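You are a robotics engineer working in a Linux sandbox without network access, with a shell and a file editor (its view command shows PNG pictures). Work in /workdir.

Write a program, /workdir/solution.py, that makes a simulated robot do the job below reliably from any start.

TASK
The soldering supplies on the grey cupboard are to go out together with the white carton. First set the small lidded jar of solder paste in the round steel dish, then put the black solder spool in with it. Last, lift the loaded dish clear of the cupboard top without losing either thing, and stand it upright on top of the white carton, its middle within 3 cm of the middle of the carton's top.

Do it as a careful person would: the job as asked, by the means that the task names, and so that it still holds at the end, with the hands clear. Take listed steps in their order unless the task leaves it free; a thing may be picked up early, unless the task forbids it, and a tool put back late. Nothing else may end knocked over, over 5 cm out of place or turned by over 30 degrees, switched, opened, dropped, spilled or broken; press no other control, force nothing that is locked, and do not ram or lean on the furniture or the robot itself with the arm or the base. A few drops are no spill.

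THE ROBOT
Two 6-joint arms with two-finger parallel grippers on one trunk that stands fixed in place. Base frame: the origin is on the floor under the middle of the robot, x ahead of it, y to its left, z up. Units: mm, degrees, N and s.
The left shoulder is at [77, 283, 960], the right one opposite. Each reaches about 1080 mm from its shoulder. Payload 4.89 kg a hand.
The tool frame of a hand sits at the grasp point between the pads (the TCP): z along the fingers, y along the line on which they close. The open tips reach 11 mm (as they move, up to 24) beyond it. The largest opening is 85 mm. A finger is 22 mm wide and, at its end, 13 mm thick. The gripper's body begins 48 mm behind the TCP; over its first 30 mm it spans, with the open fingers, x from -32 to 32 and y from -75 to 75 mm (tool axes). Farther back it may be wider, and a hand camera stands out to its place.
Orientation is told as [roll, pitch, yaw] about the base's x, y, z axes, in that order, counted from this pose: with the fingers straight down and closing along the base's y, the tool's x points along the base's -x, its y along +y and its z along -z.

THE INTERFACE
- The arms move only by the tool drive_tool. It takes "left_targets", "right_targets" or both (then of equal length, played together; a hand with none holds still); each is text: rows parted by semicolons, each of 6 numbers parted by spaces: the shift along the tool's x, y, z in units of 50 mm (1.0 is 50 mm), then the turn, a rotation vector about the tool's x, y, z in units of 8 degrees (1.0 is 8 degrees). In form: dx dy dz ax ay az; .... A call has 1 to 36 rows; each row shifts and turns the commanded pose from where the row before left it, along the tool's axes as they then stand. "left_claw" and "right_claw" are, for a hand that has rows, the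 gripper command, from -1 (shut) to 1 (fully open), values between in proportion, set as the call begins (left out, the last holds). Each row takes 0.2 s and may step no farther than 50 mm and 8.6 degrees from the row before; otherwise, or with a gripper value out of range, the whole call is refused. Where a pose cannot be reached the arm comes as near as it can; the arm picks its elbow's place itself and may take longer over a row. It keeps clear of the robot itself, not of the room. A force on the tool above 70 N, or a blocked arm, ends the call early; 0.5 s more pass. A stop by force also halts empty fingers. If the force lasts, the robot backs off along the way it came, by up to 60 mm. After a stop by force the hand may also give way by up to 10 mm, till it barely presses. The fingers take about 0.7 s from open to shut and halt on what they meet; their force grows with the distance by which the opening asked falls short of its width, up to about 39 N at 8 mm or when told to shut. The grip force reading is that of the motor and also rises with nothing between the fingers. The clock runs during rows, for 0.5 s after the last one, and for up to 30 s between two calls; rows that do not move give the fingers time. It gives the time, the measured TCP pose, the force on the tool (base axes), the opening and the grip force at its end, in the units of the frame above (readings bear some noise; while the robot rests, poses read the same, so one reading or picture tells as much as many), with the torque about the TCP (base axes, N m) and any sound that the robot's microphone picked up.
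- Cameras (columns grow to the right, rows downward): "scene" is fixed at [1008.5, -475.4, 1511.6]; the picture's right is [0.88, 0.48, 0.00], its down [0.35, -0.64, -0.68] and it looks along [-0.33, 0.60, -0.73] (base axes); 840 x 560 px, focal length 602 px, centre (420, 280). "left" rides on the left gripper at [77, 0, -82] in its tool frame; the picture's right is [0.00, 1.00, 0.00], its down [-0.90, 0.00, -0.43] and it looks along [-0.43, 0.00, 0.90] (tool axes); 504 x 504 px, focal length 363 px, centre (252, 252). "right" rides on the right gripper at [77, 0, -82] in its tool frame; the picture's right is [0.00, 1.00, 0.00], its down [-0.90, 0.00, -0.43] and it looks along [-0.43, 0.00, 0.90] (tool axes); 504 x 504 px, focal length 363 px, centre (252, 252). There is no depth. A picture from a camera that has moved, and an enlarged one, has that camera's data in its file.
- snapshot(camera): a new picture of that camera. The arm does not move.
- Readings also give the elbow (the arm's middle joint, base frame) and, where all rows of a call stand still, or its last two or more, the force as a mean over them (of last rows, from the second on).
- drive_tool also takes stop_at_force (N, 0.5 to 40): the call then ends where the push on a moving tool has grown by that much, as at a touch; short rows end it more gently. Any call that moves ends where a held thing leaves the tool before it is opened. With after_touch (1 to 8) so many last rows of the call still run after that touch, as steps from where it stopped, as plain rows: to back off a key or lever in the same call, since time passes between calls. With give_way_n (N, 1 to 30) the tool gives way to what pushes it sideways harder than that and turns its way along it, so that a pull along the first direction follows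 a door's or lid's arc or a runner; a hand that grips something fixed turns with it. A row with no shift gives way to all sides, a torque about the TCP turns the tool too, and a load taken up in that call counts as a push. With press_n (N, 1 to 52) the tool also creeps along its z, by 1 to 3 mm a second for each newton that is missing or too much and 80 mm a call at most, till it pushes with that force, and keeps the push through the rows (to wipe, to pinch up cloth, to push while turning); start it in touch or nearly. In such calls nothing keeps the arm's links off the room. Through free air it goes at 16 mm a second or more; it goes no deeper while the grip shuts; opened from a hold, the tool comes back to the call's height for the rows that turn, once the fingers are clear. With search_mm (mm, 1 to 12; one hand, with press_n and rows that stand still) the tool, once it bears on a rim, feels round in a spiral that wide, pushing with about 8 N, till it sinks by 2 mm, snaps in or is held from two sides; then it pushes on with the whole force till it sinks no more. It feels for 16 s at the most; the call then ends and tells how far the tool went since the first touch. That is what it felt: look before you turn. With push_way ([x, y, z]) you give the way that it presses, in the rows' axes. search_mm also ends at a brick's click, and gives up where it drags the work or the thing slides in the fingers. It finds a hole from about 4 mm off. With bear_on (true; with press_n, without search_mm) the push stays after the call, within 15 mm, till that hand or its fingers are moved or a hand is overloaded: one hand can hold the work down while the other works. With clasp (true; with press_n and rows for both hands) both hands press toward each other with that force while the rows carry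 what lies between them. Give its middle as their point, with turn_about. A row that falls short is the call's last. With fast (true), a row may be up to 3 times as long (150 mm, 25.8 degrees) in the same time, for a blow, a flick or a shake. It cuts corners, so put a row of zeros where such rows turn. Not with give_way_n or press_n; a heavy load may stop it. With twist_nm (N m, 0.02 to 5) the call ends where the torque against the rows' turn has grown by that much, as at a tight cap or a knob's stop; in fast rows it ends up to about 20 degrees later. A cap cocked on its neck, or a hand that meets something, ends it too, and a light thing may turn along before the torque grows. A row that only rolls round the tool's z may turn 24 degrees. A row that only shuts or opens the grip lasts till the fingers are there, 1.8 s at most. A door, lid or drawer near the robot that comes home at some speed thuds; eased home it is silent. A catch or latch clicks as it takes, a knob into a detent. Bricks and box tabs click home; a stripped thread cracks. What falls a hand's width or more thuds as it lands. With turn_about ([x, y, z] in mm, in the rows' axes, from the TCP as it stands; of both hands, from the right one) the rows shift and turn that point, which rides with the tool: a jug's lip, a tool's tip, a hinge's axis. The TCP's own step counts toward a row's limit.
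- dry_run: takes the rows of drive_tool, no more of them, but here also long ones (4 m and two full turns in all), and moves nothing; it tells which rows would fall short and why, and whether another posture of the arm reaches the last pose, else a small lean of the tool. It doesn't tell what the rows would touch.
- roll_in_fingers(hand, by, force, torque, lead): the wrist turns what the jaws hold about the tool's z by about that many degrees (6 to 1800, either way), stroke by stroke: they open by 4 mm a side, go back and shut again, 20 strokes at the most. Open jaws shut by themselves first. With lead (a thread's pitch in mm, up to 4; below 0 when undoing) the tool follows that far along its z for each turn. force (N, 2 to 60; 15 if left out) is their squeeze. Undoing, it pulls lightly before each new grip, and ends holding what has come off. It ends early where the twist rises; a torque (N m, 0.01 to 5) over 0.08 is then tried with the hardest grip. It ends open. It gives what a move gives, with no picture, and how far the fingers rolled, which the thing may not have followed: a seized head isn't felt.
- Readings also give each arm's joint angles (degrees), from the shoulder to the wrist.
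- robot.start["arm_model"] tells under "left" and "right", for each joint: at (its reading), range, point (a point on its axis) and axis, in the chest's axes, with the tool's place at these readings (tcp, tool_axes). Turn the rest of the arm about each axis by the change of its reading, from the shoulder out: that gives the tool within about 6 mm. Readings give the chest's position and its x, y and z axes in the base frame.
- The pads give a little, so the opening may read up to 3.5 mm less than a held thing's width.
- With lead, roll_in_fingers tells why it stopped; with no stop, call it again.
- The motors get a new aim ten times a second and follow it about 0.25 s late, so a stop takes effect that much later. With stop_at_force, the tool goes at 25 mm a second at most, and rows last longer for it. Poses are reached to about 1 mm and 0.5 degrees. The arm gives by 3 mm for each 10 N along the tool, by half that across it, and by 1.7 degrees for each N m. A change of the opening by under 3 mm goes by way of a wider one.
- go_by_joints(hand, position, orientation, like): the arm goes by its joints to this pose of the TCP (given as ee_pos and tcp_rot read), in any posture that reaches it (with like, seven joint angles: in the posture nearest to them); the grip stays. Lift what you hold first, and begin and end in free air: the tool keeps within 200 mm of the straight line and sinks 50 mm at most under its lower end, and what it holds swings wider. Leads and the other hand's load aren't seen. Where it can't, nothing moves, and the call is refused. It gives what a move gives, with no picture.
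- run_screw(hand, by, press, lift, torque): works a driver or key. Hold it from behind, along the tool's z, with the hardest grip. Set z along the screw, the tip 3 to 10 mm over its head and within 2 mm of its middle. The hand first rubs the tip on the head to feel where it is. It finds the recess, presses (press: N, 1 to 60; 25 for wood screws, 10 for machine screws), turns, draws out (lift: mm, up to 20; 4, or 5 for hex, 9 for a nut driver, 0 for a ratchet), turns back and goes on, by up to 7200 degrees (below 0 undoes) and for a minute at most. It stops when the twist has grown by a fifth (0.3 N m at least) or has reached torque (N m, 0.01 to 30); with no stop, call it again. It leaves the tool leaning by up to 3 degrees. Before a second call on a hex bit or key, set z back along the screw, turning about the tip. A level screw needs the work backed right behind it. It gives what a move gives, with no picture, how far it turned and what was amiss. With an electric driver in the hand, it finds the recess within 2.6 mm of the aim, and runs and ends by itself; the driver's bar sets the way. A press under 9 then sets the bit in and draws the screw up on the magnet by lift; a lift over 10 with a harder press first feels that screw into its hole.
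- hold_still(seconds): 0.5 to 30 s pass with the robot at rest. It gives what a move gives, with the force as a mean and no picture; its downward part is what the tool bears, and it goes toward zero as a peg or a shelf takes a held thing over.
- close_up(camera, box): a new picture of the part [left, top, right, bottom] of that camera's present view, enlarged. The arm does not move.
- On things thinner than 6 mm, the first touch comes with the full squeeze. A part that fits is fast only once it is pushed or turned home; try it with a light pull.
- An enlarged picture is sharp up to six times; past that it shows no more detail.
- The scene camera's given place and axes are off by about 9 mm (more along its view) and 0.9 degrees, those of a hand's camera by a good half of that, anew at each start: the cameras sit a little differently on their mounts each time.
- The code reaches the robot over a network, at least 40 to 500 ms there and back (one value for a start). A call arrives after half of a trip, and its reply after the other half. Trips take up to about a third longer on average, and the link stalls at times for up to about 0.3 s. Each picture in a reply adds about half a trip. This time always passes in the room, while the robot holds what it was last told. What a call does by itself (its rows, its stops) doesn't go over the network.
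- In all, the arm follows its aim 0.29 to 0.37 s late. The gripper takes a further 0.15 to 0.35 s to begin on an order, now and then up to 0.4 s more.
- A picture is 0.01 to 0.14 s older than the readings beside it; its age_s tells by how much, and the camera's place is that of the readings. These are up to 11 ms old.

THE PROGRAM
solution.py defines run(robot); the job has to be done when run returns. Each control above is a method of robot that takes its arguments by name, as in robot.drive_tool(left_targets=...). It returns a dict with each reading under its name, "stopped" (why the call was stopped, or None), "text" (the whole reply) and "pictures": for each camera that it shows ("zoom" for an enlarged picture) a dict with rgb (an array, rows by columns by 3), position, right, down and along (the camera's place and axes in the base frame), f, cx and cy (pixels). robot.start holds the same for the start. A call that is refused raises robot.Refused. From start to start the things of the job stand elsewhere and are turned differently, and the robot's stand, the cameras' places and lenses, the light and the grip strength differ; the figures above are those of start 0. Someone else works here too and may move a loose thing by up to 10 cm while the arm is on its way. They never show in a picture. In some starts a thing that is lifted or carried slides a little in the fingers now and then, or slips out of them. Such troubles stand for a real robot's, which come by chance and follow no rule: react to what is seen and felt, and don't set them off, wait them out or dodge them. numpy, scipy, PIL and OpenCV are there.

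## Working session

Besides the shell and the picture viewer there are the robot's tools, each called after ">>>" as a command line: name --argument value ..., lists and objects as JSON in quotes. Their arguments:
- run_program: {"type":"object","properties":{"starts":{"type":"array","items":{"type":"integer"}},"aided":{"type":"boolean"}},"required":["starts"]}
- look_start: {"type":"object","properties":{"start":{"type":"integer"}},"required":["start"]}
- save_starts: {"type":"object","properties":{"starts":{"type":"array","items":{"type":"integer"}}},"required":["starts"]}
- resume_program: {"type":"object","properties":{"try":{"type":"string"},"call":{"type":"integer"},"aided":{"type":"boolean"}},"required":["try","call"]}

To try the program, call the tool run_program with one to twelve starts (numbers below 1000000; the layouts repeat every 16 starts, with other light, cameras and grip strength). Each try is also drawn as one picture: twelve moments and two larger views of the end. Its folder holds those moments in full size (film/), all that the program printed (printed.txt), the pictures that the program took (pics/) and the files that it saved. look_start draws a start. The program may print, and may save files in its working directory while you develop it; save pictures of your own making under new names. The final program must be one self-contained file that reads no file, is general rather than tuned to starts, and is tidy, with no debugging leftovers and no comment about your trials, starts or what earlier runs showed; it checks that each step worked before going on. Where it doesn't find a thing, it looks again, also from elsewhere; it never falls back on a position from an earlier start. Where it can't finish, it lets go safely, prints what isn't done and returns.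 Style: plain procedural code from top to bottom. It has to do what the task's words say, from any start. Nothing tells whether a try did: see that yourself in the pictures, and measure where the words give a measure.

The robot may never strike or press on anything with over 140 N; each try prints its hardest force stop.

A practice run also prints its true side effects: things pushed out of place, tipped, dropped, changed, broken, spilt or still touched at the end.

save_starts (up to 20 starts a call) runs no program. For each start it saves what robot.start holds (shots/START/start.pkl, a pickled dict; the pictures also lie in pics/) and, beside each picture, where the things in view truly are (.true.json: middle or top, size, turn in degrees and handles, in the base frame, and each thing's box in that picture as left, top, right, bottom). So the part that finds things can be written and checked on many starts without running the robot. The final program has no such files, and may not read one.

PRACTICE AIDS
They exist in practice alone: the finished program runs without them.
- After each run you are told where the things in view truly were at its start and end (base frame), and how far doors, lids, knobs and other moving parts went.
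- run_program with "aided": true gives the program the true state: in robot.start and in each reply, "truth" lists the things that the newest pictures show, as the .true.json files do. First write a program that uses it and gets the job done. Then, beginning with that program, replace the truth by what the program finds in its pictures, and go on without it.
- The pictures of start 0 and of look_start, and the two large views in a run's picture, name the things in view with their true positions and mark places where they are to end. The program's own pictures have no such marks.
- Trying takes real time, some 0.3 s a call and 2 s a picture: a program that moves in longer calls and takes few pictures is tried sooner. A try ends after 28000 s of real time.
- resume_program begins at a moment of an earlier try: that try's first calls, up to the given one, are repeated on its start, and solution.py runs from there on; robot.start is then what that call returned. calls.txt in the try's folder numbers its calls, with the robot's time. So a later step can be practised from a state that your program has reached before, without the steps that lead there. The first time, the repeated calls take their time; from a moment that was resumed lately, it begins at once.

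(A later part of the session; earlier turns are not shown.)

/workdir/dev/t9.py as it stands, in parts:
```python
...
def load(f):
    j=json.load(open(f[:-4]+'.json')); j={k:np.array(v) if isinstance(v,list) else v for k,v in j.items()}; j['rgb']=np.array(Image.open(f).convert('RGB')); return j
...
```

```bash
cd /workdir && cat src/p4_look.py src/p5_act.py; cat dev/trace.py; cat dev/mk.sh; cat dev/sm.py; cat dev/tr.sh
```

```text
# ---------------------------------------------------------------- looking

def look(job, hand):
    picture = job["robot"].snapshot(camera=hand)["pictures"][hand]
    return make_view(picture, job["camera"][hand], opening_of(job, hand))


def look_closer(job, hand, view, point, half_width):
    """An enlarged view of what lies around a point of the hand's present view."""
    size = len(view["light"])
    half = min(max(view["f"] * half_width / np.linalg.norm(point - view["origin"]), size / 12), size / 2)
    middle = project(view, point).clip(half, size - half)
    box = [int(value) for value in np.r_[middle - half, middle + half]]
    picture = job["robot"].close_up(camera=hand, box=box)["pictures"]["zoom"]
    return make_view(picture, job["camera"][hand], opening_of(job, hand))


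def calibrate(job, hand):
    """Find how the hand's camera sits on its mount, from two pictures of the fingers that agree."""
    pose = job["aim"][hand]
    place = (job["robot"].start["pictures"][hand]["position"] - pose[:3]) @ tool_axes(pose)
    mounts = []
    for opening in (44, 64, 54, 34, 72):
        set_opening(job, hand, opening)
        mount, share = camera_mount(job["robot"].snapshot(camera=hand)["pictures"][hand], place, opening_of(job, hand))
        if share < 0.7:
            continue
        for earlier in mounts:
            if abs(mount - earlier)[:3].max() < 2 and abs(mount - earlier)[3:].max() < 0.8:
                job["camera"][hand] = {"place": place, "mount": (mount + earlier) / 2}
                return True
        mounts.append(mount)
    return False


def locate_cupboard(job):
    """Find the cupboard in the hands' first pictures; if it is not plain there, turn the hands and look again."""
    start = job["robot"].start
    views = [make_view(start["pictures"][hand], job["camera"][hand], start[hand + "_opening"]) for hand in SIDE]
    for pitch in (-12, -24, None):
        rough = find_corner(views, np.array([600.0, 420.0, 0.0]), (330, 200), 5)[0]
        job["corner"], match = find_corner(views, rough, (8, 8), 1)
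        if match > 0.075:
            return True
        if pitch is not None:
            for hand in SIDE:
                move(job, hand, np.r_[job["aim"][hand][:5], pitch], 36)
            views = [look(job, hand) for hand in SIDE]
    return False


def go_and_look(job, point, distance, yaw):
    """Bring a hand's camera to see the point from about this far and with about this yaw. Gives the hand and its view."""
    angles = lattice(yaw + np.arange(-60, 61, 15), [0], np.arange(0, -41, -5))
    poses = np.c_[np.zeros((len(angles), 3)), angles]
    poses[:, :3] = point - tool_axes(poses) @ (job["camera"][job["busy"]]["place"] + distance * np.array([-0.39, 0, 0.92]))
    options = []
    for hand in SIDE:
        cost = (risk(hand_slack(hand, poses, hand_balls(WIDE_OPEN), room_without(job)) - 4)
                + abs(angles[:, 0] - yaw) / 20 + abs(angles[:, 2]) / 8 + 2 * (hand != job["busy"]))
        options += [(cost[i], hand, i) for i in np.argsort(cost)[:3] if np.isfinite(cost[i])]
    for _, hand, i in sorted(options):
        if bring(job, hand, poses[i], WIDE_OPEN):
            job["busy"] = hand
            drive(job, hand, poses[i][None])
            return hand, look(job, hand)
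    return None, None


def identify(job, hand, view, kind, known):
    """Find a thing in the hand's present view and measure it in an enlarged one. Gives None if it is not plain."""
    if kind == "carton":
        return find_carton(view, job["corner"])
    levels = (TOP, TOP + HEIGHT["carton"])
    match, level, base = max((match, level, tuple(base)) for level in levels
                             for base, match in [spot_round(view, job["corner"], kind, level)])
    if match < {"jar": 0.55, "spool": 0.55, "dish": 0.4}[kind]:
        return None
    base = np.array(base)
    if kind != "dish" and "dish" in known and np.linalg.norm(base - known["dish"]["base"]) < 36:
        sight = base + HEIGHT[kind] * UP - view["origin"]
        base = base + sight * DISH_FLOOR / sight[2]
    closer = look_closer(job, hand, view, base + HEIGHT[kind] * UP, {"jar": 30, "spool": 48, "dish": 64}[kind])
    base, share = measure_round(closer, kind, base, 8 if kind == "dish" else 2.5)
    if share < (0.48 if kind == "dish" else 0.6):
        return None
    thing = {"kind": kind, "base": base, "turn": 0.0}
    if kind == "spool":
        evidence = wire_evidence(closer, base)
        thing["turn"] = float(evidence.argmax())
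        rival = evidence[abs(wrapped(np.arange(360) - thing["turn"])) > 15].max()
        thing["sure"] = evidence.max() > max(0.04, 1.6 * rival)
    return thing


def survey(job):
    """Look over the cupboard from one vantage after another until all four things are found. Gives the missing ones."""
    corner, found = job["corner"], {}
    vantages = list(VANTAGES)
    if "dish" in job["things"] and job["things"]["dish"]["base"][2] > TOP + 30:
        vantages.insert(0, (*(job["things"]["dish"]["base"] - corner)[:2], 0))
    job["bare"] = np.zeros((0, 3))
    for x, y, yaw in vantages:
        hand, view = go_and_look(job, corner + [x, y, TOP + 20], 340, yaw)
        if view is None:
            continue
        if not job["things"] and not found:
            job["corner"] = find_corner([view], corner, (8, 8), 1)[0]
        job["bare"] = np.vstack([job["bare"], bare_places(view, job["corner"])])
        for kind in ("carton", "dish", "jar", "spool"):
            thing = None if kind in found else identify(job, hand, view, kind, found)
            if thing:
                found[kind] = thing
        if len(found) == len(HEIGHT):
            break
    job["things"] = found
    for yaw in (35, -35, 80):
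        if "spool" in found and not found["spool"]["sure"] and not ("dish" in found and in_dish(job, "spool")):
            hand, view = go_and_look(job, found["spool"]["base"] + 20 * UP, 240, yaw)
            found["spool"] = (view and identify(job, hand, view, "spool", found)) or found["spool"]
    return [kind for kind in HEIGHT if kind not in found]


# ---------------------------------------------------------------- handling the things

def holds(job, hand, kind):
    return abs(opening_of(job, hand) - GRIPPED_WIDTH[kind]) < 3.5


def still_there(job, hand, kind):
    """Measure a thing afresh from where the hand is. Gives how far it is from where it was, or None if it is gone."""
    thing = job["things"][kind]
    base, share = measure_round(look(job, hand), kind, thing["base"], 4)
    shift = base - thing["base"]
    if share < (0.3 if kind == "dish" else 0.6) or np.linalg.norm(shift) > 4.5:
        return None
    thing["base"] = base
    return shift


def take_hold(job, kind, grip):
    """Close the fingers on the thing, after a last look from just above it. Tells whether it is held."""
    hand, thing = grip["hand"], job["things"][kind]
    pose = holding_poses(grip, thing["base"], np.array([grip["yaw"]]))[0]
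    if not bring(job, hand, raised(pose, 42), grip["opening"]):
        return False
    job["busy"] = hand
    shift = still_there(job, hand, kind)
    if shift is None:
        return False
    pose[:3] += shift
    offset = settle(job, hand, raised(pose, 36))
    if not move(job, hand, pose + offset, 5, stop_at_force=4):
        settle(job, hand, pose)
        set_opening(job, hand, 0)
        if holds(job, hand, kind):
            return True
        set_opening(job, hand, grip["opening"])
    move(job, hand, raised(job["aim"][hand], 50), 12)
    return False


def measure_held(job, kind, grip):
    """See where the jar or the spool sits in the fingers, as it may have slid; the grip is updated."""
    hand = grip["hand"]
    view = look(job, hand)
    yaw = job["aim"][hand][3]
    expected = view["tcp"] + turned(grip["held"], yaw)
    fits = [measure_round(view, kind, expected - sunk * UP, 4, 0.05) for sunk in (0, 5, 10)]
    base, share = max(fits, key=lambda fit: fit[1])
    if share > 0.5:
        grip["held"] = turned(base - view["tcp"], -yaw)


def target_moved(job, grip, kind):
    """Look at the dish or the carton that a held thing is to go to: False if in place, True if found elsewhere, else None."""
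    hand, before = grip["hand"], job["things"][kind]
    if kind == "dish" and still_there(job, hand, kind) is not None:
        return False
    for attempt in range(3):
        if attempt:
            higher = job["aim"][hand] + [-25, 0, 55, 0, 0, 0]
            if arm_balls(hand, higher)[1] < 0 or move(job, hand, higher, 15):
                break
        view = look(job, hand)
        blank_round(view, job["holding"][1], view["tcp"] + turned(grip["held"], job["aim"][hand][3]))
        thing = identify(job, hand, view, kind, {})
        if thing:
            job["things"][kind] = thing
            moved = np.linalg.norm(thing["base"] - before["base"]) > 8
            if moved and kind == "dish":
                for other in ("jar", "spool"):
                    if np.linalg.norm(job["things"][other]["base"] - before["base"]) < 32:
                        job["things"][other]["base"] += thing["base"] - before["base"]
                        job["things"][other] = identify(job, hand, look(job, hand), other, job["things"]) or job["things"][other]
            return bool(moved)
    return None


def set_down(job, kind, grip, base, yaw):
    """Lower the held thing until it touches, and let go if that is where it should. Tells whether it was let go."""
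    hand = grip["hand"]
    pose, entry = holding_poses(grip, np.array([base, entry_over(job, kind, base)]), np.full(2, yaw))
    offset = settle(job, hand, entry)
    if not move(job, hand, pose + offset + [0, 0, 6, 0, 0, 0], 5, stop_at_force=3):
        offset = settle(job, hand, pose + [0, 0, 6, 0, 0, 0])
        move(job, hand, pose + offset - [0, 0, 9, 0, 0, 0], 1.5, stop_at_force=3)
    if holds(job, hand, kind) and measured_pose(job, hand)[2] > pose[2] + 8:
        return False
    let_go(job, hand, kind)
    return True


def let_go(job, hand, kind):
    """Open the fingers just enough and draw them up and out."""
    set_opening(job, hand, GRIPPED_WIDTH[kind] + (11 if kind == "dish" else 5.5))
    move(job, hand, raised(job["aim"][hand], 48), 10)
    job["holding"] = None


def carry(job, kind, spots_for, grip, spot):
    """Take a thing to its spot. If anything is amiss it is left standing, for the next survey to sort out."""
    job["tried"].append((job["things"][kind]["base"], grip))
    if not take_hold(job, kind, grip):
        return
    hand, thing = grip["hand"], job["things"][kind]
    job["holding"] = (hand, kind)
    along = carried_with(job, kind)
    target = {dish_spots: "dish", carton_spots: "carton"}.get(spots_for)
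    home = np.r_[thing["base"], grip["yaw"], 0]
    for attempt in range(5):
        # The thing travels low, just over the rim of the dish or the top of the carton.
        entry = entry_over(job, kind, spot[:3])
        entry[2] = max(entry[2], home[2] + 42)
        now = job["aim"][hand]
        rise = entry[2] - now[2] - grip["held"][2]
        if rise > 5 and move(job, hand, now + [0, 0, rise, 0, 0, 0], 12):
            break
        outline = outline_balls({"kind": kind, "base": grip["held"], "turn": thing["turn"] - grip["yaw"]}, -3)
        outline[:, :3] = outline[:, :3] @ tool_axes(np.r_[0, 0, 0, 0, now[4:]])
        balls = np.vstack([hand_balls(GRIPPED_WIDTH[kind]), outline])
        over = holding_poses(grip, entry, spot[3:4])[0]
        arrived = holds(job, hand, kind) and travel(job, hand, over, balls, room_without(job, *along), 16)
        if not holds(job, hand, kind):
            break
        new_spot = None
        if arrived:
            if kind != "dish":
                measure_held(job, kind, grip)
            before = job["things"][target]["base"] if target else 0
            moved = target_moved(job, grip, target) if target else False
            if moved is False:
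                base = spot[:3] + (job["things"][target]["base"] - before if target else 0)
                if set_down(job, kind, grip, base, spot[3]):
                    thing["base"] = base
                    return
            elif moved and attempt < 3:
                new_spot = plan_move(job, kind, spots_for, grip)[2]
        spot, target = (home, None) if new_spot is None else (new_spot, target)
    put_away(job)


def put_away(job):
    """Whatever a hand may still hold is lowered until it touches, and let go."""
    if job["holding"]:
        hand, kind = job["holding"]
        if opening_of(job, hand) > 2.5:
            pose = job["aim"][hand]
            move(job, hand, np.r_[pose[:2], TOP + 15, pose[3:]], 3, stop_at_force=3)
        let_go(job, hand, kind)


def drag(job, kind, hand, pose, way):
    """Rest a fingertip on top of the thing and draw it along the way."""
    if not bring(job, hand, raised(pose, 25), 4):
        return
    job["busy"] = hand
    shift = still_there(job, hand, kind)
    if shift is None:
        return
    offset = settle(job, hand, raised(pose, 9) + np.r_[shift, 0, 0, 0]) + np.r_[shift, 0, 0, 0]
    if move(job, hand, raised(pose, -7) + offset, 1.5, stop_at_force=3):
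        goal = job["aim"][hand] + np.r_[way, 0, 0, 0]
        move(job, hand, goal, 4, press_n=4, push_way=list(-UP @ tool_axes(goal)))
        job["aim"][hand][:3] = measured_pose(job, hand)[:3]
    move(job, hand, raised(job["aim"][hand], 40), 10)


# ---------------------------------------------------------------- the job

def next_step(job):
    """Which thing has to go where next, or None when all is done."""
    things = job["things"]
    jar_out = np.linalg.norm((things["jar"]["base"] - things["dish"]["base"])[:2])
    if not in_dish(job, "jar") or (jar_out < 19.5 and not in_dish(job, "spool")):
        return "jar", dish_spots
    if not in_dish(job, "spool"):
        return "spool", dish_spots
    if np.linalg.norm(things["dish"]["base"] - things["carton"]["base"] - HEIGHT["carton"] * UP) > 18:
        return "dish", carton_spots
    return None


def choose_plan(job, kind, spots_for):
    """Carry the thing straight to its place if that is easy; else set it aside or draw it out first."""
    cost, grip, spot = plan_move(job, kind, spots_for)
    plans = [(cost, carry, spots_for, grip, spot)]
    if kind != "dish" and cost > 10 + 3 * job["detours"]:
        job["detours"] += 1
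        cost, grip, spot = plan_move(job, kind, table_spots)
        plans.append((cost + 3, carry, table_spots, grip, spot))
        cost, hand, pose, way = plan_drag(job, kind)
        plans.append((cost + 12, drag, hand, pose, way))
    best = min(plans, key=lambda plan: plan[0])
    return best[1:] if np.isfinite(best[0]) else None


def work(job):
    """Survey, do the next step, and survey again to check it, until all is done. Gives what is left undone, if anything."""
    if not all(calibrate(job, hand) for hand in SIDE):
        return "nothing is done: a hand's camera could not be calibrated"
    if not locate_cupboard(job):
        return "nothing is done: the cupboard was not found"
    for attempts_left in range(11, -1, -1):
        missing = survey(job)
        if missing:
            return "the job is not finished: could not find the " + " or the ".join(missing)
        step = next_step(job)
        if step is None:
            return None
        kind, spots_for = step
        undone = "the dish is not on the carton" + ("" if kind == "dish" else f", and the {kind} is not in its place in the dish")
        if not attempts_left:
            return undone + ": it failed too often"
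        plan = choose_plan(job, kind, spots_for)
        if plan is None:
            return undone + f": there is no clear way to move the {kind}"
        plan[0](job, kind, *plan[1:])


def run(robot):
    job = {"robot": robot, "readings": robot.start, "camera": {}, "corner": None, "things": {}, "busy": "left", "holding": None,
           "detours": 0, "tried": []}
    job["aim"] = {hand: measured_pose(job, hand) for hand in SIDE}
    try:
        undone = work(job)
    except robot.Refused as refusal:
        undone = f"the job is not finished: the robot refused a call ({refusal})"
        put_away(job)
    if job["corner"] is not None:
        for hand in SIDE:
            park(job, hand)
    print(undone or "The jar and the spool are in the dish, and the dish stands on the middle of the carton.")


# ======== development tracing ========
import time as _time, pickle as _pickle, types as _types
_out = open('trace.txt', 'w'); _J = {}; _PICS = []
def _f(x):
    if isinstance(x, np.ndarray): return '[' + ' '.join('%.1f' % v for v in x.ravel()[:6]) + ']'
    if isinstance(x, (float, np.floating)): return '%.2f' % x
    if isinstance(x, dict):
        if 'light' in x or 'robot' in x: return '.'
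        return '{' + ' '.join('%s' % _f(v) for k, v in x.items()) + '}'
    if isinstance(x, (tuple, list)): return '(' + ' '.join(_f(v) for v in x) + ')'
    if callable(x): return x.__name__
    return str(x)
def _say(*a):
    print('%5.1f' % _J['job']['readings']['time'] if 'job' in _J else '', *a, file=_out, flush=True)
def _trace(name, nargs=9, skip=0):
    f = globals()[name]
    def g(*a, **k):
        if a and isinstance(a[0], dict) and 'robot' in a[0]: _J['job'] = a[0]
        t = _time.process_time(); r = f(*a, **k); t = _time.process_time() - t
        _say(name, ' '.join(_f(x) for x in a[skip:nargs] if _f(x) != '.'), '->', _f(r), '(%.0fs)' % t if t > 2 else '')
        return r
    g.__name__ = name; globals()[name] = g
for _n, _k, _s in [('calibrate', 2, 0), ('find_corner', 0, 0), ('survey', 0, 0), ('identify', 4, 3), ('spot_round', 4, 2), ('measure_round', 3, 0), ('plan_move', 3, 0), ('plan_drag', 2, 0),
               ('take_hold', 2, 0), ('still_there', 3, 2), ('target_moved', 3, 2), ('set_down', 4, 2), ('put_away', 0, 0), ('drag', 2, 0), ('settle', 0, 0), ('find_carton', 0, 0), ('go_and_look', 4, 0)]:
    _trace(_n, _k, _s)
_fr = find_route
def find_route(hand, start, goal, balls, room):
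    r = _fr(hand, start, goal, balls, room)
    if r is None or len(r) > 1: _say('route', hand, _f(start), _f(r), _f(goal) if r is None else '')
    return r
_run = run
def run(robot):
    def drive_tool(**k):
        r = robot.drive_tool(**k); h = 'left' if 'left_targets' in k else 'right'
        if r['stopped'] or h + '_claw' in k or 'stop_at_force' in k or 'press_n' in k:
            _say('   drive', h, r[h + '_ee_pos'], r[h + '_tcp_rot'], 'F', r[h + '_ft_force'], 'open', r[h + '_opening'], (r['stopped'] or '')[:90])
        return r
    def pic(name):
        def g(**k):
            r = getattr(robot, name)(**k)
            if 'job' in _J: _PICS.append(dict(r, call=name, args=k, opening=opening_of(_J['job'], k['camera']), time=_J['job']['readings']['time'], pose=measured_pose(_J['job'], k['camera'])))
            if name == 'snapshot' and 'truth' in r:
                _say('   TRUTH', *[(t['name'].split()[-1], t['centre'], t['yaw'], t['tilt']) for t in r['truth'] if t['name'] in ('solder paste jar', 'steel dish', 'solder spool', 'sealed carton of phone screens')])
            return r
        return g
    try:
        _run(_types.SimpleNamespace(start=robot.start, Refused=robot.Refused, drive_tool=drive_tool, snapshot=pic('snapshot'), close_up=pic('close_up')))
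    finally:
        _pickle.dump(dict(log=_PICS, mount=_J['job']['camera'], corner=_J['job']['corner']), open('log.pkl', 'wb'))
#!/bin/bash
cd /workdir; cat src/p0_head.py src/p1_see.py src/p2_plan.py src/p3_move.py src/p4_look.py src/p5_act.py > dev/clean.py
if [ "$1" = clean ]; then cp dev/clean.py solution.py; else cat dev/clean.py dev/trace.py $1 > solution.py; fi
python3 -m py_compile solution.py && wc -l solution.py
"""One line per action of a run."""
import sys,re
for run in sys.argv[1:]:
    print('==',run); last=None; out=[]
    L=open(f'/workdir/runs/{run}/trace.txt').read().split('\n')
    looks=0
    for l in L:
        t=l[:6].strip(); b=l[6:].strip()
        if b.startswith('go_and_look'): looks+=1
        elif b.startswith('survey'): out.append("[%dv%s]"%(looks,re.search(r"-> \((.*?)\)",b)[1])); looks=0
        elif b.startswith('take_hold'): out.append(b.split()[1]+('+' if 'True' in b else '-FAIL@'+t))
        elif b.startswith('set_down'):
            m=re.search(r'\{(\w)\w+ \S+ (\S+) \[.*\] \S+ \S+ (\S+)\} \[(\S+) (\S+) (\S+)\]',b); out.append(('down' if 'True' in b else 'DOWNFAIL@'+t)+'(%s p%s y%.0f z%.0f)'%(m[1],m[2],float(m[3]),float(m[6])))
        elif b.startswith('drag'): out.append('drag')
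        elif b.startswith('put_away'): out.append('PUTAWAY@'+t)
        elif b.startswith('target_moved') and 'False' not in b: out.append(b.replace(' ','')+'@'+t)
        elif b.startswith('route') and 'None' in b: out.append('NOROUTE@'+t)
        elif 'stopped' in b and 'as much as was as' not in b: out.append('STOP@'+t+':'+b.split('hand):')[1][:28])
    print(' '.join(out))
#!/bin/bash
# compact view of a trace
grep -v 'spot_round\|find_carton\|measure_round\|settle\|go_and_look\|survey  -> ()\|calibrate.*True\|find_corner\|identify\|TRUTH' /workdir/runs/$1/trace.txt | grep -v 'drive.*open [0-9.]* $' | sed 's/stopped in row \([0-9]*\) (.* hand): the force on the tool changed.*/touch \1/' | cut -c1-${2:-170}
```

```bash
cd /workdir && ls runs | tail -30; grep -h "left the\|leaves\|no longer\|slipped" runs/*/trace.txt | cut -c1-260 | head -20; grep -h "drive" runs/*/trace.txt | sed 's/.*open [0-9.]* //' | sed 's/[0-9.]\+/N/g' | sort | uniq -c
```

```text
010_start36
010_start37
010_start38
010_start39
011_start48
011_start49
012_start50
012_start51
012_start52
012_start53
013_start56
013_start57
013_start59
013_start61
014_start59
015_start56
015_start57
015_start59
015_start64
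015_start65
015_start70
016_start66
016_start67
016_start68
016_start69
016_start71
016_start74
016_start76
016_start78
016_start79
190.9    drive left [827.5, 91.6, 902.1] [-8.3, 0.2, 9.9] F [1.0, 0.4, 0.9] open 0.0 stopped in row 7 (left hand): the held thing left the tool; the commanded pose is now the 
 87.1    drive left [848.9, 68.2, 876.4] [-0.2, 0.4, -46.6] F [0.1, -1.1, 1.0] open 0.1 stopped in row 26 (left hand): the held thing left the tool; the commanded pose is now the
220.3    drive left [859.1, 78.1, 893.8] [-8.5, -9.8, -28.6] F [0.6, 0.1, 0.1] open 0.0 stopped in row 7 (left hand): the held thing left the tool; the commanded pose is now the 
 85.5    drive left [791.5, 102.6, 876.4] [0.0, -9.9, 60.1] F [-0.1, -0.1, 0.5] open 0.1 stopped in row 1 (left hand): the held thing left the tool; the commanded pose is now the 
    846 
      4 stopped in row N (left hand): the force on the tool changed by as much as was asked; the 
    108 stopped in row N (left hand): the force on the tool changed by as much as was asked; the c
      1 stopped in row N (left hand): the held thing left the tool; the commanded pose is now the
      3 stopped in row N (left hand): the held thing left the tool; the commanded pose is now the 
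      1 stopped in row N (right hand): the force on the tool changed by as much as was asked; the
      4 stopped in row N (right hand): the force on the tool changed by as much as was asked; the 
```

```bash
cd /workdir && grep -n "" runs/015_start57/trace.txt | awk -F: '{ $1=""; print }' | awk '$1>200' | grep -v 'spot_round\|measure_round\|find_corner' | cut -c1-230 | sed -n 1,90p
```

```text
 201.0    drive left [803.6, 73.3, 1051.1] [0.1, 0.0, 0.0] F [-0.4, 0.1, -0.2] open 85.2 
 203.7    TRUTH ('jar', [810.0, 41.0, 818.0], -110.0, 0) ('dish', [836.0, 37.0, 818.0], 10.0, 0) ('spool', [846.0, 34.0, 819.0], -97.0, 0) ('screens', [830.0, -140.0, 830.0], -90.0, 0)
 203.7 go_and_look [859.0 74.0 820.0] 340 0 -> (left .) 
 203.7 find_carton  -> {carton [828.5 -140.5 800.0] 89.32} 
 203.7 identify carton -> {carton [828.5 -140.5 800.0] 89.32} 
 203.7 identify dish -> {dish [834.8 36.8 799.8] 0.00} 
 203.7 identify jar -> {jar [809.6 41.2 803.9] 0.00} 
 203.7 identify spool -> {spool [849.1 28.8 803.7] 128.00 True} 
 203.7 survey  -> () (2s)
 203.7 plan_move dish carton_spots -> (3.95 {left -8.30 -10 [2.2 -48.0 -36.6] 12.50 1.54 -30.00} [828.5 -140.5 860.0 -10.0 -0.0]) 
 203.7    drive left [803.6, 73.3, 1051.1] [0.1, 0.0, 0.0] F [0.1, -0.2, -1.0] open 12.2 
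 212.7    TRUTH ('jar', [810.0, 41.0, 818.0], -110.0, 0) ('dish', [836.0, 37.0, 818.0], 10.0, 0) ('spool', [846.0, 34.0, 819.0], -97.0, 0) ('screens', [830.0, -140.0, 830.0], -90.0, 0)
 212.7 still_there dish -> [2.0 -0.8 -0.2] 
 216.4 settle  -> [0.4 0.2 -0.4 0.0 0.0 0.0] 
 216.4    drive left [858.9, 79.1, 836.7] [-8.5, -9.9, -28.6] F [-0.4, -0.5, 0.2] open 12.2 
 218.8 settle  -> [0.4 -0.2 -0.8 0.0 0.0 0.0] 
 218.8    drive left [858.9, 79.2, 836.5] [-8.4, -9.9, -28.6] F [0.4, 0.5, -0.2] open 4.3 
 220.3 take_hold dish -> True 
 220.3    drive left [859.1, 78.1, 893.8] [-8.5, -9.8, -28.6] F [0.6, 0.1, 0.1] open 0.0 stopped in row 7 (left hand)  the held thing left the tool; the commanded pose is now the 
 222.5    drive left [859.2, 77.8, 895.0] [-8.5, -9.9, -28.6] F [-0.3, 0.1, 0.8] open 16.8 
 225.8 put_away  -> None 
 228.2    drive left [803.4, 74.0, 1052.0] [-0.1, 0.0, 0.1] F [-1.0, -1.2, -0.2] open 85.2 
 231.2    TRUTH ('jar', [811.0, 40.0, 818.0], -106.0, 0) ('dish', [836.0, 35.0, 818.0], 13.0, 0) ('spool', [844.0, 34.0, 819.0], -95.0, 0) ('screens', [830.0, -140.0, 830.0], -90.0, 0)
 231.2 go_and_look [859.0 74.0 820.0] 340 0 -> (left .) 
 231.2 find_carton  -> {carton [828.5 -140.5 800.0] 89.30} 
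 231.2 identify carton -> {carton [828.5 -140.5 800.0] 89.30} 
 231.2 identify dish -> {dish [835.1 35.7 799.7] 0.00} 
 231.2 identify jar -> {jar [809.7 39.8 803.9] 0.00} 
 231.2 identify spool -> {spool [847.3 28.8 803.7] 129.00 False} 
 231.2 survey  -> () (2s)
 231.2 plan_move dish carton_spots -> (3.97 {left -8.30 0 [0.0 -48.1 -36.8] 12.50 1.54 -30.00} [828.5 -140.5 860.0 30.0 0.0]) 
 231.2    drive left [803.4, 74.0, 1052.0] [-0.1, 0.0, 0.1] F [0.9, 0.9, 0.3] open 12.7 
 240.0    TRUTH ('jar', [811.0, 40.0, 818.0], -106.0, 0) ('dish', [836.0, 35.0, 818.0], 13.0, 0) ('spool', [844.0, 34.0, 819.0], -95.0, 0) ('screens', [830.0, -140.0, 830.0], -90.0, 0)
 240.0 still_there dish -> [1.3 -0.5 0.2] 
 242.8 settle  -> [0.1 -0.2 -2.7 0.0 0.0 0.0] 
 242.8    drive left [860.8, 75.9, 836.3] [-8.3, -0.1, -29.9] F [0.9, 0.4, 0.0] open 12.7 
 248.5 settle  -> [-1.0 0.8 -2.3 0.0 0.0 0.0] 
 248.5    drive left [860.4, 77.2, 836.4] [-8.5, -0.1, -29.9] F [-1.1, 0.5, 1.2] open 3.3 
 250.0 take_hold dish -> True 
 257.0    TRUTH ('jar', [813.0, -159.0, 891.0], -44.0, 1) ('dish', [829.0, -140.0, 891.0], 74.0, 1) ('spool', [834.0, -133.0, 892.0], -34.0, 1) ('screens', [830.0, -140.0, 830.0], -90.0, 0)
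 257.0 find_carton  -> None 
 257.0 identify carton -> None 
 259.7    TRUTH ('jar', [787.0, -158.0, 946.0], -44.0, 1) ('dish', [803.0, -139.0, 946.0], 74.0, 1) ('spool', [807.0, -132.0, 947.0], -34.0, 1) ('screens', [830.0, -140.0, 830.0], -90.0, 0)
 259.7 find_carton  -> None 
 259.7 identify carton -> None 
 262.4    TRUTH ('jar', [762.0, -158.0, 1001.0], -44.0, 1) ('dish', [778.0, -139.0, 1001.0], 74.0, 1) ('spool', [783.0, -132.0, 1002.0], -34.0, 1) ('screens', [830.0, -140.0, 830.0], -90.0, 0)
 262.4 find_carton  -> None 
 262.4 identify carton -> None 
 262.4 target_moved carton -> None 
 262.4 route left [754.5 -98.8 1018.8 30.0 -8.3 0.0] ([860.4 76.7 908.7 -30.0 -8.3 0.0] [860.4 76.7 878.7 -30.0 -8.3 0.0]) 
 273.2 settle  -> [0.6 -0.7 -1.2 0.0 0.0 0.0] 
 273.2    drive left [862.0, 76.1, 842.4] [-8.0, -0.1, -29.9] F [0.0, -0.4, -1.5] open 2.6 
 277.7 settle  -> [-0.3 -0.4 -1.0 0.0 0.0 0.0] 
 277.7    drive left [861.0, 77.2, 839.1] [-8.3, 0.0, -29.9] F [-0.7, -0.4, -1.5] open 2.6 stopped in row 6 (left hand)  the force on the tool changed by as much as was asked; the c
 279.6    drive left [860.6, 76.1, 839.2] [-8.3, -0.1, -29.9] F [0.1, 0.1, 0.2] open 16.5 
 282.8 set_down {left -8.30 0 [0.0 -48.1 -36.8] 12.50 1.54 -30.00} [836.4 35.1 799.9] -> True 
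 284.9    drive left [801.1, 73.3, 1049.5] [-0.3, 0.0, -0.1] F [0.1, 0.0, -0.6] open 85.4 
 287.9    TRUTH ('jar', [813.0, 39.0, 818.0], -103.0, 0) ('dish', [838.0, 36.0, 818.0], 15.0, 0) ('spool', [846.0, 35.0, 819.0], -93.0, 0) ('screens', [830.0, -140.0, 830.0], -90.0, 0)
 287.9 go_and_look [859.0 74.0 820.0] 340 0 -> (left .) 
 287.9 find_carton  -> {carton [828.7 -140.5 800.0] 89.36} 
 287.9 identify carton -> {carton [828.7 -140.5 800.0] 89.36} 
 287.9 identify dish -> {dish [837.3 36.0 800.0] 0.00} 
 287.9 identify jar -> {jar [812.4 39.5 803.9] 0.00} 
 287.9 identify spool -> {spool [849.6 29.9 803.8] 133.00 False} 
 287.9 survey  -> () 
 287.9 plan_move dish carton_spots -> (4.02 {left -8.30 -20 [4.4 -48.0 -36.0] 18.50 0.36 -20.00} [828.7 -140.5 860.0 -20.0 -0.0]) 
 287.9    drive left [801.0, 73.3, 1049.5] [-0.3, 0.0, -0.1] F [0.6, 0.2, -0.9] open 18.4 
 296.6    TRUTH ('jar', [813.0, 39.0, 818.0], -103.0, 0) ('dish', [838.0, 36.0, 818.0], 15.0, 0) ('spool', [846.0, 35.0, 819.0], -93.0, 0) ('screens', [830.0, -140.0, 830.0], -90.0, 0)
 296.6 still_there dish -> [1.8 -0.6 -0.3] 
 300.2 settle  -> [1.0 0.5 0.3 0.0 0.0 0.0] 
 300.2    drive left [851.7, 81.4, 835.7] [-8.7, -19.8, -17.0] F [0.1, -0.6, -0.5] open 18.4 
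 302.7 settle  -> [0.7 1.0 0.3 0.0 0.0 0.0] 
 302.7    drive left [851.7, 81.5, 835.5] [-8.6, -19.8, -17.0] F [0.3, 0.0, 0.7] open 5.9 
 304.4 take_hold dish -> True 
 306.4    drive left [852.1, 81.5, 907.8] [-9.0, -20.1, -16.9] F [-0.6, 0.0, -0.3] open 17.1 
 309.8 put_away  -> None 
 312.1    drive left [800.6, 74.6, 1049.4] [0.0, -0.2, -0.1] F [-0.5, -0.1, 0.3] open 85.2 
 315.1    TRUTH ('jar', [832.0, 58.0, 818.0], -107.0, 0) ('dish', [852.0, 50.0, 818.0], 20.0, 0) ('spool', [861.0, 40.0, 819.0], -111.0, 0) ('screens', [830.0, -140.0, 830.0], -90.0, 0)
 315.1 go_and_look [859.0 74.0 820.0] 340 0 -> (left .) 
 315.1 find_carton  -> {carton [829.0 -140.4 800.0] 89.63} 
 315.1 identify carton -> {carton [829.0 -140.4 800.0] 89.63} 
 315.1 identify dish -> {dish [851.7 50.6 799.8] 0.00} 
 315.1 identify jar -> {jar [831.4 58.6 803.9] 0.00} 
 315.1 identify spool -> {spool [862.4 33.8 803.7] 113.00 True} 
 315.1 survey  -> () 
 315.1 plan_move dish carton_spots -> (2.25 {left -8.30 -10 [2.2 -48.0 -36.6] 18.50 0.04 -40.00} [829.0 -140.4 860.0 0.0 0.0]) 
 315.1    drive left [800.7, 74.6, 1049.4] [0.0, -0.2, -0.1] F [0.2, -0.2, -0.4] open 18.1 
 323.5    TRUTH ('jar', [832.0, 58.0, 818.0], -107.0, 0) ('dish', [852.0, 50.0, 818.0], 20.0, 0) ('spool', [861.0, 40.0, 819.0], -111.0, 0) ('screens', [830.0, -140.0, 830.0], -90.0, 0)
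 323.5 still_there dish -> [0.9 -0.3 0.1] 
 327.2 settle  -> [0.8 1.8 0.9 0.0 0.0 0.0] 
```

```bash
cd /workdir && cat runs/016_start67/trace.txt | awk '$1>205' | grep -v 'spot_round\|measure_round\|find_corner' | cut -c1-230 | sed -n 1,40p; cat runs/016_start67/calls.txt | tail -60 | cut -c1-200 | head -40
```

```text
207.5    TRUTH ('jar', [780.0, 69.0, 818.0], -101.0, 0) ('dish', [805.0, 64.0, 818.0], 10.0, 0) ('spool', [815.0, 56.0, 819.0], -1.0, 0) ('screens', [830.0, -140.0, 830.0], -90.0, 0)
207.5 go_and_look [864.0 71.0 820.0] 340 0 -> (left .) 
207.5 find_carton  -> {carton [829.6 -140.3 800.0] 89.87} 
207.5 identify carton -> {carton [829.6 -140.3 800.0] 89.87} 
207.5 identify dish -> {dish [804.4 64.6 800.2] 0.00} 
207.5 identify jar -> {jar [779.7 69.9 804.0] 0.00} 
207.5 identify spool -> {spool [820.0 61.0 804.0] 222.00 True} 
207.5 survey  -> () (2s)
207.5 plan_move dish carton_spots -> (1.78 {left -8.30 -10 [2.2 -48.0 -36.6] 18.50 0.04 0.00} [829.6 -140.3 860.0 0.0 0.0]) 
207.5    drive left [808.0, 71.6, 1051.6] [-0.2, -0.1, -0.3] F [0.3, 0.7, -0.6] open 18.1 
216.1    TRUTH ('jar', [780.0, 69.0, 818.0], -101.0, 0) ('dish', [805.0, 64.0, 818.0], 10.0, 0) ('spool', [815.0, 56.0, 819.0], -1.0, 0) ('screens', [830.0, -140.0, 830.0], -90.0, 0)
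216.1 still_there dish -> [0.0 -0.4 -0.1] 
219.8 settle  -> [-0.3 -1.1 0.2 0.0 0.0 0.0] 
219.8    drive left [802.0, 111.2, 836.9] [-8.4, -9.7, 1.4] F [-0.1, 0.3, -0.4] open 18.1 
223.4 settle  -> [-0.7 0.0 -0.1 0.0 0.0 0.0] 
223.4    drive left [802.1, 112.8, 836.9] [-8.3, -9.7, 1.4] F [-0.8, 0.5, 0.5] open 4.6 
225.1 take_hold dish -> True 
227.2    drive left [802.4, 112.7, 909.3] [-8.4, -9.7, 1.4] F [-0.8, 0.8, -1.6] open 16.8 
230.6 put_away  -> None 
232.3    drive left [808.5, 71.1, 1051.4] [0.0, 0.0, 0.1] F [-0.5, -0.3, 0.4] open 85.3 
235.3    TRUTH ('jar', [793.0, 91.0, 818.0], -139.0, 0) ('dish', [810.0, 83.0, 818.0], 16.0, 0) ('spool', [823.0, 72.0, 819.0], -12.0, 0) ('screens', [830.0, -140.0, 830.0], -90.0, 0)
235.3 go_and_look [864.0 71.0 820.0] 340 0 -> (left .) 
235.3 find_carton  -> {carton [829.0 -140.2 800.0] 89.33} 
235.3 identify carton -> {carton [829.0 -140.2 800.0] 89.33} 
235.3 identify dish -> {dish [810.1 83.5 800.2] 0.00} 
235.3 identify jar -> {jar [792.6 91.4 804.0] 0.00} 
235.3 identify spool -> {spool [828.7 76.0 803.9] 210.00 False} 
235.3 survey  -> () 
235.3 plan_move dish carton_spots -> (2.14 {left -8.30 -10 [2.2 -48.0 -36.6] 18.50 0.04 -20.00} [829.0 -140.2 860.0 0.0 0.0]) 
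235.3    drive left [808.5, 71.1, 1051.3] [0.0, 0.0, 0.1] F [-0.1, 0.1, 0.4] open 17.8 
243.7    TRUTH ('jar', [793.0, 91.0, 818.0], -139.0, 0) ('dish', [810.0, 83.0, 818.0], 16.0, 0) ('spool', [823.0, 72.0, 819.0], -12.0, 0) ('screens', [830.0, -140.0, 830.0], -90.0, 0)
243.7 still_there dish -> [0.2 -0.2 0.0] 
247.4 settle  -> [-0.7 -1.4 0.2 0.0 0.0 0.0] 
247.4    drive left [824.0, 128.4, 837.5] [-8.2, -9.7, -18.7] F [-0.1, 0.0, 1.0] open 17.8 
253.4 settle  -> [-0.2 -0.4 -0.5 0.0 0.0 0.0] 
253.4    drive left [825.3, 129.7, 836.0] [-8.1, -9.8, -18.8] F [-0.4, 0.4, 0.0] open 5.7 
254.8 take_hold dish -> True 
261.1    TRUTH ('jar', [811.0, -138.0, 892.0], -118.0, 0) ('dish', [830.0, -139.0, 891.0], 37.0, 0) ('spool', [846.0, -144.0, 892.0], 9.0, 0) ('screens', [830.0, -140.0, 830.0], -90.0, 0)
261.1 find_carton  -> {carton [830.9 -139.8 800.0] 90.58} 
261.1 identify carton -> {carton [830.9 -139.8 800.0] 90.58} 
108 195.9 s drive_tool
109 197.0 s drive_tool
110 199.2 s drive_tool
111 200.9 s drive_tool
112 202.8 s drive_tool
113 204.8 s drive_tool
114 206.4 s drive_tool
115 207.5 s drive_tool
116 207.7 s snapshot
117 208.9 s close_up
118 209.7 s close_up
119 210.5 s close_up
120 214.2 s drive_tool
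121 216.1 s drive_tool
122 216.3 s snapshot
123 217.6 s drive_tool
124 218.7 s drive_tool
125 219.8 s drive_tool
126 222.3 s drive_tool
127 223.4 s drive_tool
128 225.1 s drive_tool
129 227.2 s drive_tool
130 228.7 s drive_tool
131 230.6 s drive_tool
132 232.3 s drive_tool
133 234.2 s drive_tool
134 235.3 s drive_tool
135 235.5 s snapshot
136 236.6 s close_up
137 237.2 s close_up
138 238.0 s close_up
139 241.6 s drive_tool
140 243.7 s drive_tool
141 244.0 s snapshot
142 245.3 s drive_tool
143 246.3 s drive_tool
144 247.4 s drive_tool
145 249.9 s drive_tool
146 251.0 s drive_tool
147 252.1 s drive_tool
```

```bash
cd /workdir && cat > solution.py <<'E'
import numpy as np
from PIL import Image
def run(robot):
    s=robot.start
    print(s['text'][:900])
    for i in range(2):
        r=robot.snapshot(camera='left'); 
        print([(t['name'],t['centre'],t['tilt']) for t in r['truth'] if 'dish' in t['name'] or 'jar' in t['name'] or 'spool' in t['name']])
        r=robot.hold_still(seconds=1)
        print(r['left_opening'],r['left_grip_force'],r['left_ft_force'],r['left_moment'])
    r=robot.snapshot(camera='scene')
    r=robot.close_up(camera='scene',box=[440,0,740,200])
E
```

```text
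(no output)
```

>>> resume_program --try "016_start67" --call 129 --aided true

```text
start 67: the program ran to its end; ended at 229 s after 6 calls; force stops 0; side effects: none; picture: runs/017_start67/film.png
truly, at the start (base frame, mm): solder paste jar middle [920.0, 150.0, 814.0], turned -90.0 degrees; steel dish middle [805.0, 62.0, 818.0], turned 11.0 degrees; solder spool middle [962.0, 214.0, 815.0], turned 57.0 degrees; sealed carton of phone screens middle [830.0, -140.0, 830.0], turned -90.0 degrees; new battery middle [850.0, 350.0, 802.0], turned -84.0 degrees; blue keypad phone middle [830.0, -310.0, 806.0], turned -90.0 degrees; flat battery middle [850.0, 260.0, 802.0], turned -94.0 degrees
truly, at the end (base frame, mm): solder paste jar middle [798.0, 101.0, 818.0], turned -91.0 degrees; steel dish middle [809.0, 84.0, 818.0], turned 17.0 degrees; solder spool middle [821.0, 69.0, 819.0], turned -1.0 degrees; sealed carton of phone screens middle [830.0, -140.0, 830.0], turned -90.0 degrees; lid middle [798.0, 101.0, 829.0], turned -91.0 degrees; flat battery middle [850.0, 260.0, 802.0], turned -94.0 degrees; new battery middle [850.0, 350.0, 802.0], turned -84.0 degrees; sockets drawer middle [1069.0, 76.0, 922.0], slid to -0.0 (shut 0.0, open 113.0); picks drawer middle [1069.0, 76.0, 870.0], slid to 0.0 (shut 0.0, open 113.0); antennas drawer middle [1069.0, 165.0, 922.0], slid to -0.0 (shut 0.0, open 113.0); battery charger middle [990.0, -60.0, 813.0], turned -90.0 degrees; lenses drawer middle [1069.0, 165.0, 870.0], slid to -0.0 (shut 0.0, open 113.0); shields drawer middle [1069.0, 76.0, 974.0], slid to -0.0 (shut 0.0, open 113.0); flex strips drawer middle [1069.0, 165.0, 974.0], slid to 0.0 (shut 0.0, open 113.0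); odds drawer middle [1069.0, 76.0, 818.0], slid to -0.0 (shut 0.0, open 113.0); clips drawer middle [1069.0, 165.0, 818.0], slid to 0.0 (shut 0.0, open 113.0)
truly, parts that move: buzzers drawer slides from 0 (shut) to 113 (open) mm: 0 at the start, 0 to 0 on the way, 0 at the end; shields drawer slides from 0 (shut) to 113 (open) mm: -0 at the start, -0 to -0 on the way, -0 at the end; speakers drawer slides from 0 (shut) to 113 (open) mm: -0 at the start, -0 to -0 on the way, -0 at the end; flex strips drawer slides from 0 (shut) to 113 (open) mm: 0 at the start, 0 to 0 on the way, 0 at the end; sockets drawer slides from 0 (shut) to 113 (open) mm: -0 at the start, -0 to -0 on the way, -0 at the end; antennas drawer slides from 0 (shut) to 113 (open) mm: -0 at the start, -0 to -0 on the way, -0 at the end; picks drawer slides from 0 (shut) to 113 (open) mm: 0 at the start, 0 to 0 on the way, 0 at the end; sim trays drawer slides from 0 (shut) to 113 (open) mm: 0 at the start, 0 to 0 on the way, 0 at the end
time: 223.7
left_ee_pos: [802.1, 112.9, 908.5]
left_tcp_rot: [-8.7, -9.7, 1.2]
left_ft_force: [0.7, -1.2, -0.3]
left_moment: [0.03, 0.01, 0.01]
left_opening: 0.0
left_grip_force: 17.9
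left_joint angles: [10.9, 41.4, 0.0, 71.7, 124.4, 83.6, 12.0]
left_elbow: [335.1, 359.9, 1278.6]
right_ee_pos: [340.5, -249.4, 1078.1]
right_tcp_rot: [0.1, 0.0, -0.3]
right_ft_force: [0.5, 0.0, 0.3]
right_moment: [-0.01, -0.02, -0.01]
right_opening: 85.1
right_grip_force: 0.1
right_joint angles: [7.1, -26.9, 0.0, 119.7, 92.8, 89.9, 7.3]
right_elbow: [-128.9, -434.3, 1342.6]
left joints allow a turn about the tool's z of: [180.0, -160.0]
chest position: [-0.1, 0.0, 960.2]
chest axes: [[1.0, 0.0, 0.0], [0.0, 1.0, 0.0], [0.0, 0.0, 1.0]]
[('solder paste jar', [798.0, 101.0, 818.0], 0), ('steel dish', [809.0, 84.0, 818.0], 0), ('solder spool', [821.0, 69.0, 819.0], 0)]
0.0 18.2 [-0.1, 0.2, -0.2] [0.01, 0.02, 0.03]
[('solder paste jar', [798.0, 101.0, 818.0], 0), ('steel dish', [809.0, 84.0, 818.0], 0), ('solder spool', [821.0, 69.0, 819.0], 0)]
0.0 18.0 [-1.0, -0.5, 0.5] [0.01, 0.0, 0.04]
```

```bash
cd /workdir && cat dev/t16.py | head -30; cat dev/mont.py; cat > dev/t17.py <<'E'
import sys,pickle,glob,numpy as np
sys.path.insert(0,'dev'); from clean import *
cases=[]
for f in sorted(glob.glob('runs/01[3-6]*/log.pkl')):
    D=pickle.load(open(f,'rb'))
    if not isinstance(D['mount'].get('left'),dict): continue
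    for p in D['log']:
        if p['call']!='snapshot' or 'truth' not in p or p['opening']>8 or p['opening']<1: continue
        T={t['name']:t for t in p['truth']}
        if 'steel dish' not in T or T['steel dish']['centre'][2]<870: continue
        c=T.get('sealed carton of phone screens')
        h=p['args']['camera']
        cases.append((f.split('/')[1],p['time'],p['pictures'][h],D['mount'][h],p['opening'],T['steel dish']['centre'],c and c['centre'],c and c['yaw'],p['pose']))
        print(cases[-1][0],p['time'],T['steel dish']['centre'],c and c['centre'],c and c['yaw'],np.round(p['pose']))
pickle.dump(cases,open('dev/cartoncases.pkl','wb'))
E
python3 dev/t17.py
```

```text
exec(open('dev/t9.py').read().split('for run in')[0])
import time
for run in sorted(glob.glob('runs/01[56]_*')):
    D=pickle.load(open(f'{run}/log.pkl','rb')); out=''
    for r in D['log'][:8]:
        h=r['args']['camera']; p=r['pictures'].get(h)
        if p is None or r['opening']>80: break
        t=time.time(); m,s=camera_mount(p,D['mount'][h]['place'],r['opening']); out+=' %s%.0f d%.1f s%.2f'%(h[0],r['opening'],abs(m-D['mount'][h]['mount'])[:3].max(),s)
    print(run[5:],out,'%.1fs'%(time.time()-t), m if '71' in run else '')
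import sys
from PIL import Image
out=sys.argv[1]; cols=int(sys.argv[2]); sc=float(sys.argv[3]); ims=[Image.open(f).convert('RGB') for f in sys.argv[4:]]
ims=[i.resize((int(i.width*sc),int(i.height*sc)),Image.LANCZOS) for i in ims]
w=max(i.width for i in ims); h=max(i.height for i in ims); rows=(len(ims)+cols-1)//cols
M=Image.new('RGB',(w*cols,h*rows))
for k,i in enumerate(ims): M.paste(i,((k%cols)*w,(k//cols)*h))
M.save(out)
015_start56 214.7 [816.0, -95.0, 889.0] [815.0, -94.0, 830.0] -72.0 [813. -48. 908.   0.  -8. -10.]
015_start57 257.0 [829.0, -140.0, 891.0] [830.0, -140.0, 830.0] -90.0 [806. -99. 910.  30.  -8.  -0.]
015_start57 259.7 [803.0, -139.0, 946.0] [830.0, -140.0, 830.0] -90.0 [779. -98. 965.  30.  -8.  -0.]
015_start57 262.4 [778.0, -139.0, 1001.0] [830.0, -140.0, 830.0] -90.0 [ 754.  -98. 1020.   30.   -8.   -0.]
015_start57 337.8 [828.0, -140.0, 889.0] [830.0, -140.0, 830.0] -90.0 [826. -93. 908.  -0.  -8. -10.]
015_start59 166.6 [503.0, -150.0, 887.0] [500.0, -150.0, 830.0] 91.0 [ 526. -109.  908.  -30.   -8.    0.]
015_start64 119.9 [831.0, -139.0, 890.0] [830.0, -140.0, 830.0] -90.0 [820. -94. 908.  10.  -8. -10.]
015_start65 174.8 [830.0, -189.0, 887.0] [830.0, -190.0, 830.0] -90.0 [ 812. -146.  907.   20.   -8.  -10.]
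015_start70 130.2 [829.0, -191.0, 889.0] [830.0, -190.0, 830.0] -90.0 [ 811. -148.  909.   20.   -8.  -10.]
016_start66 138.3 [829.0, -139.0, 889.0] [830.0, -140.0, 830.0] -90.0 [826. -92. 908.   0.  -8. -10.]
016_start67 261.1 [830.0, -139.0, 891.0] [830.0, -140.0, 830.0] -90.0 [827. -92. 909.  -0.  -8. -10.]
016_start68 132.3 [831.0, -139.0, 890.0] [830.0, -140.0, 830.0] -90.0 [828. -92. 909.  -0.  -8. -10.]
016_start69 151.1 [822.0, -97.0, 890.0] [822.0, -97.0, 830.0] -82.0 [819. -50. 910.  -0.  -8. -10.]
016_start71 157.9 [830.0, -189.0, 887.0] [830.0, -190.0, 830.0] -90.0 [ 812. -146.  908.   20.   -8.  -10.]
016_start74 175.8 [830.0, -140.0, 887.0] [830.0, -140.0, 830.0] -90.0 [828. -93. 908.  -0.  -8. -10.]
016_start76 145.0 [829.0, -189.0, 891.0] [830.0, -190.0, 830.0] -90.0 [ 826. -142.  909.    0.   -8.  -10.]
016_start78 133.2 [825.0, -172.0, 887.0] [829.0, -173.0, 830.0] 90.0 [ 795. -136.  907.   40.   -8.    0.]
016_start78 135.7 [800.0, -173.0, 942.0] [829.0, -173.0, 830.0] 90.0 [ 770. -136.  963.   40.   -8.    0.]
016_start78 138.2 [775.0, -172.0, 997.0] [829.0, -173.0, 830.0] 90.0 [ 746. -135. 1017.   40.   -8.    0.]
016_start78 185.5 [823.0, -175.0, 890.0] [829.0, -173.0, 830.0] 90.0 [ 784. -148.  908.   59.   -9.   10.]
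016_start78 187.7 [798.0, -175.0, 945.0] [829.0, -173.0, 830.0] 90.0 [ 759. -148.  963.   60.   -9.   10.]
016_start79 130.1 [783.0, -140.0, 889.0] [780.0, -140.0, 830.0] -90.0 [782. -93. 909.  -0.  -8.   0.]
```

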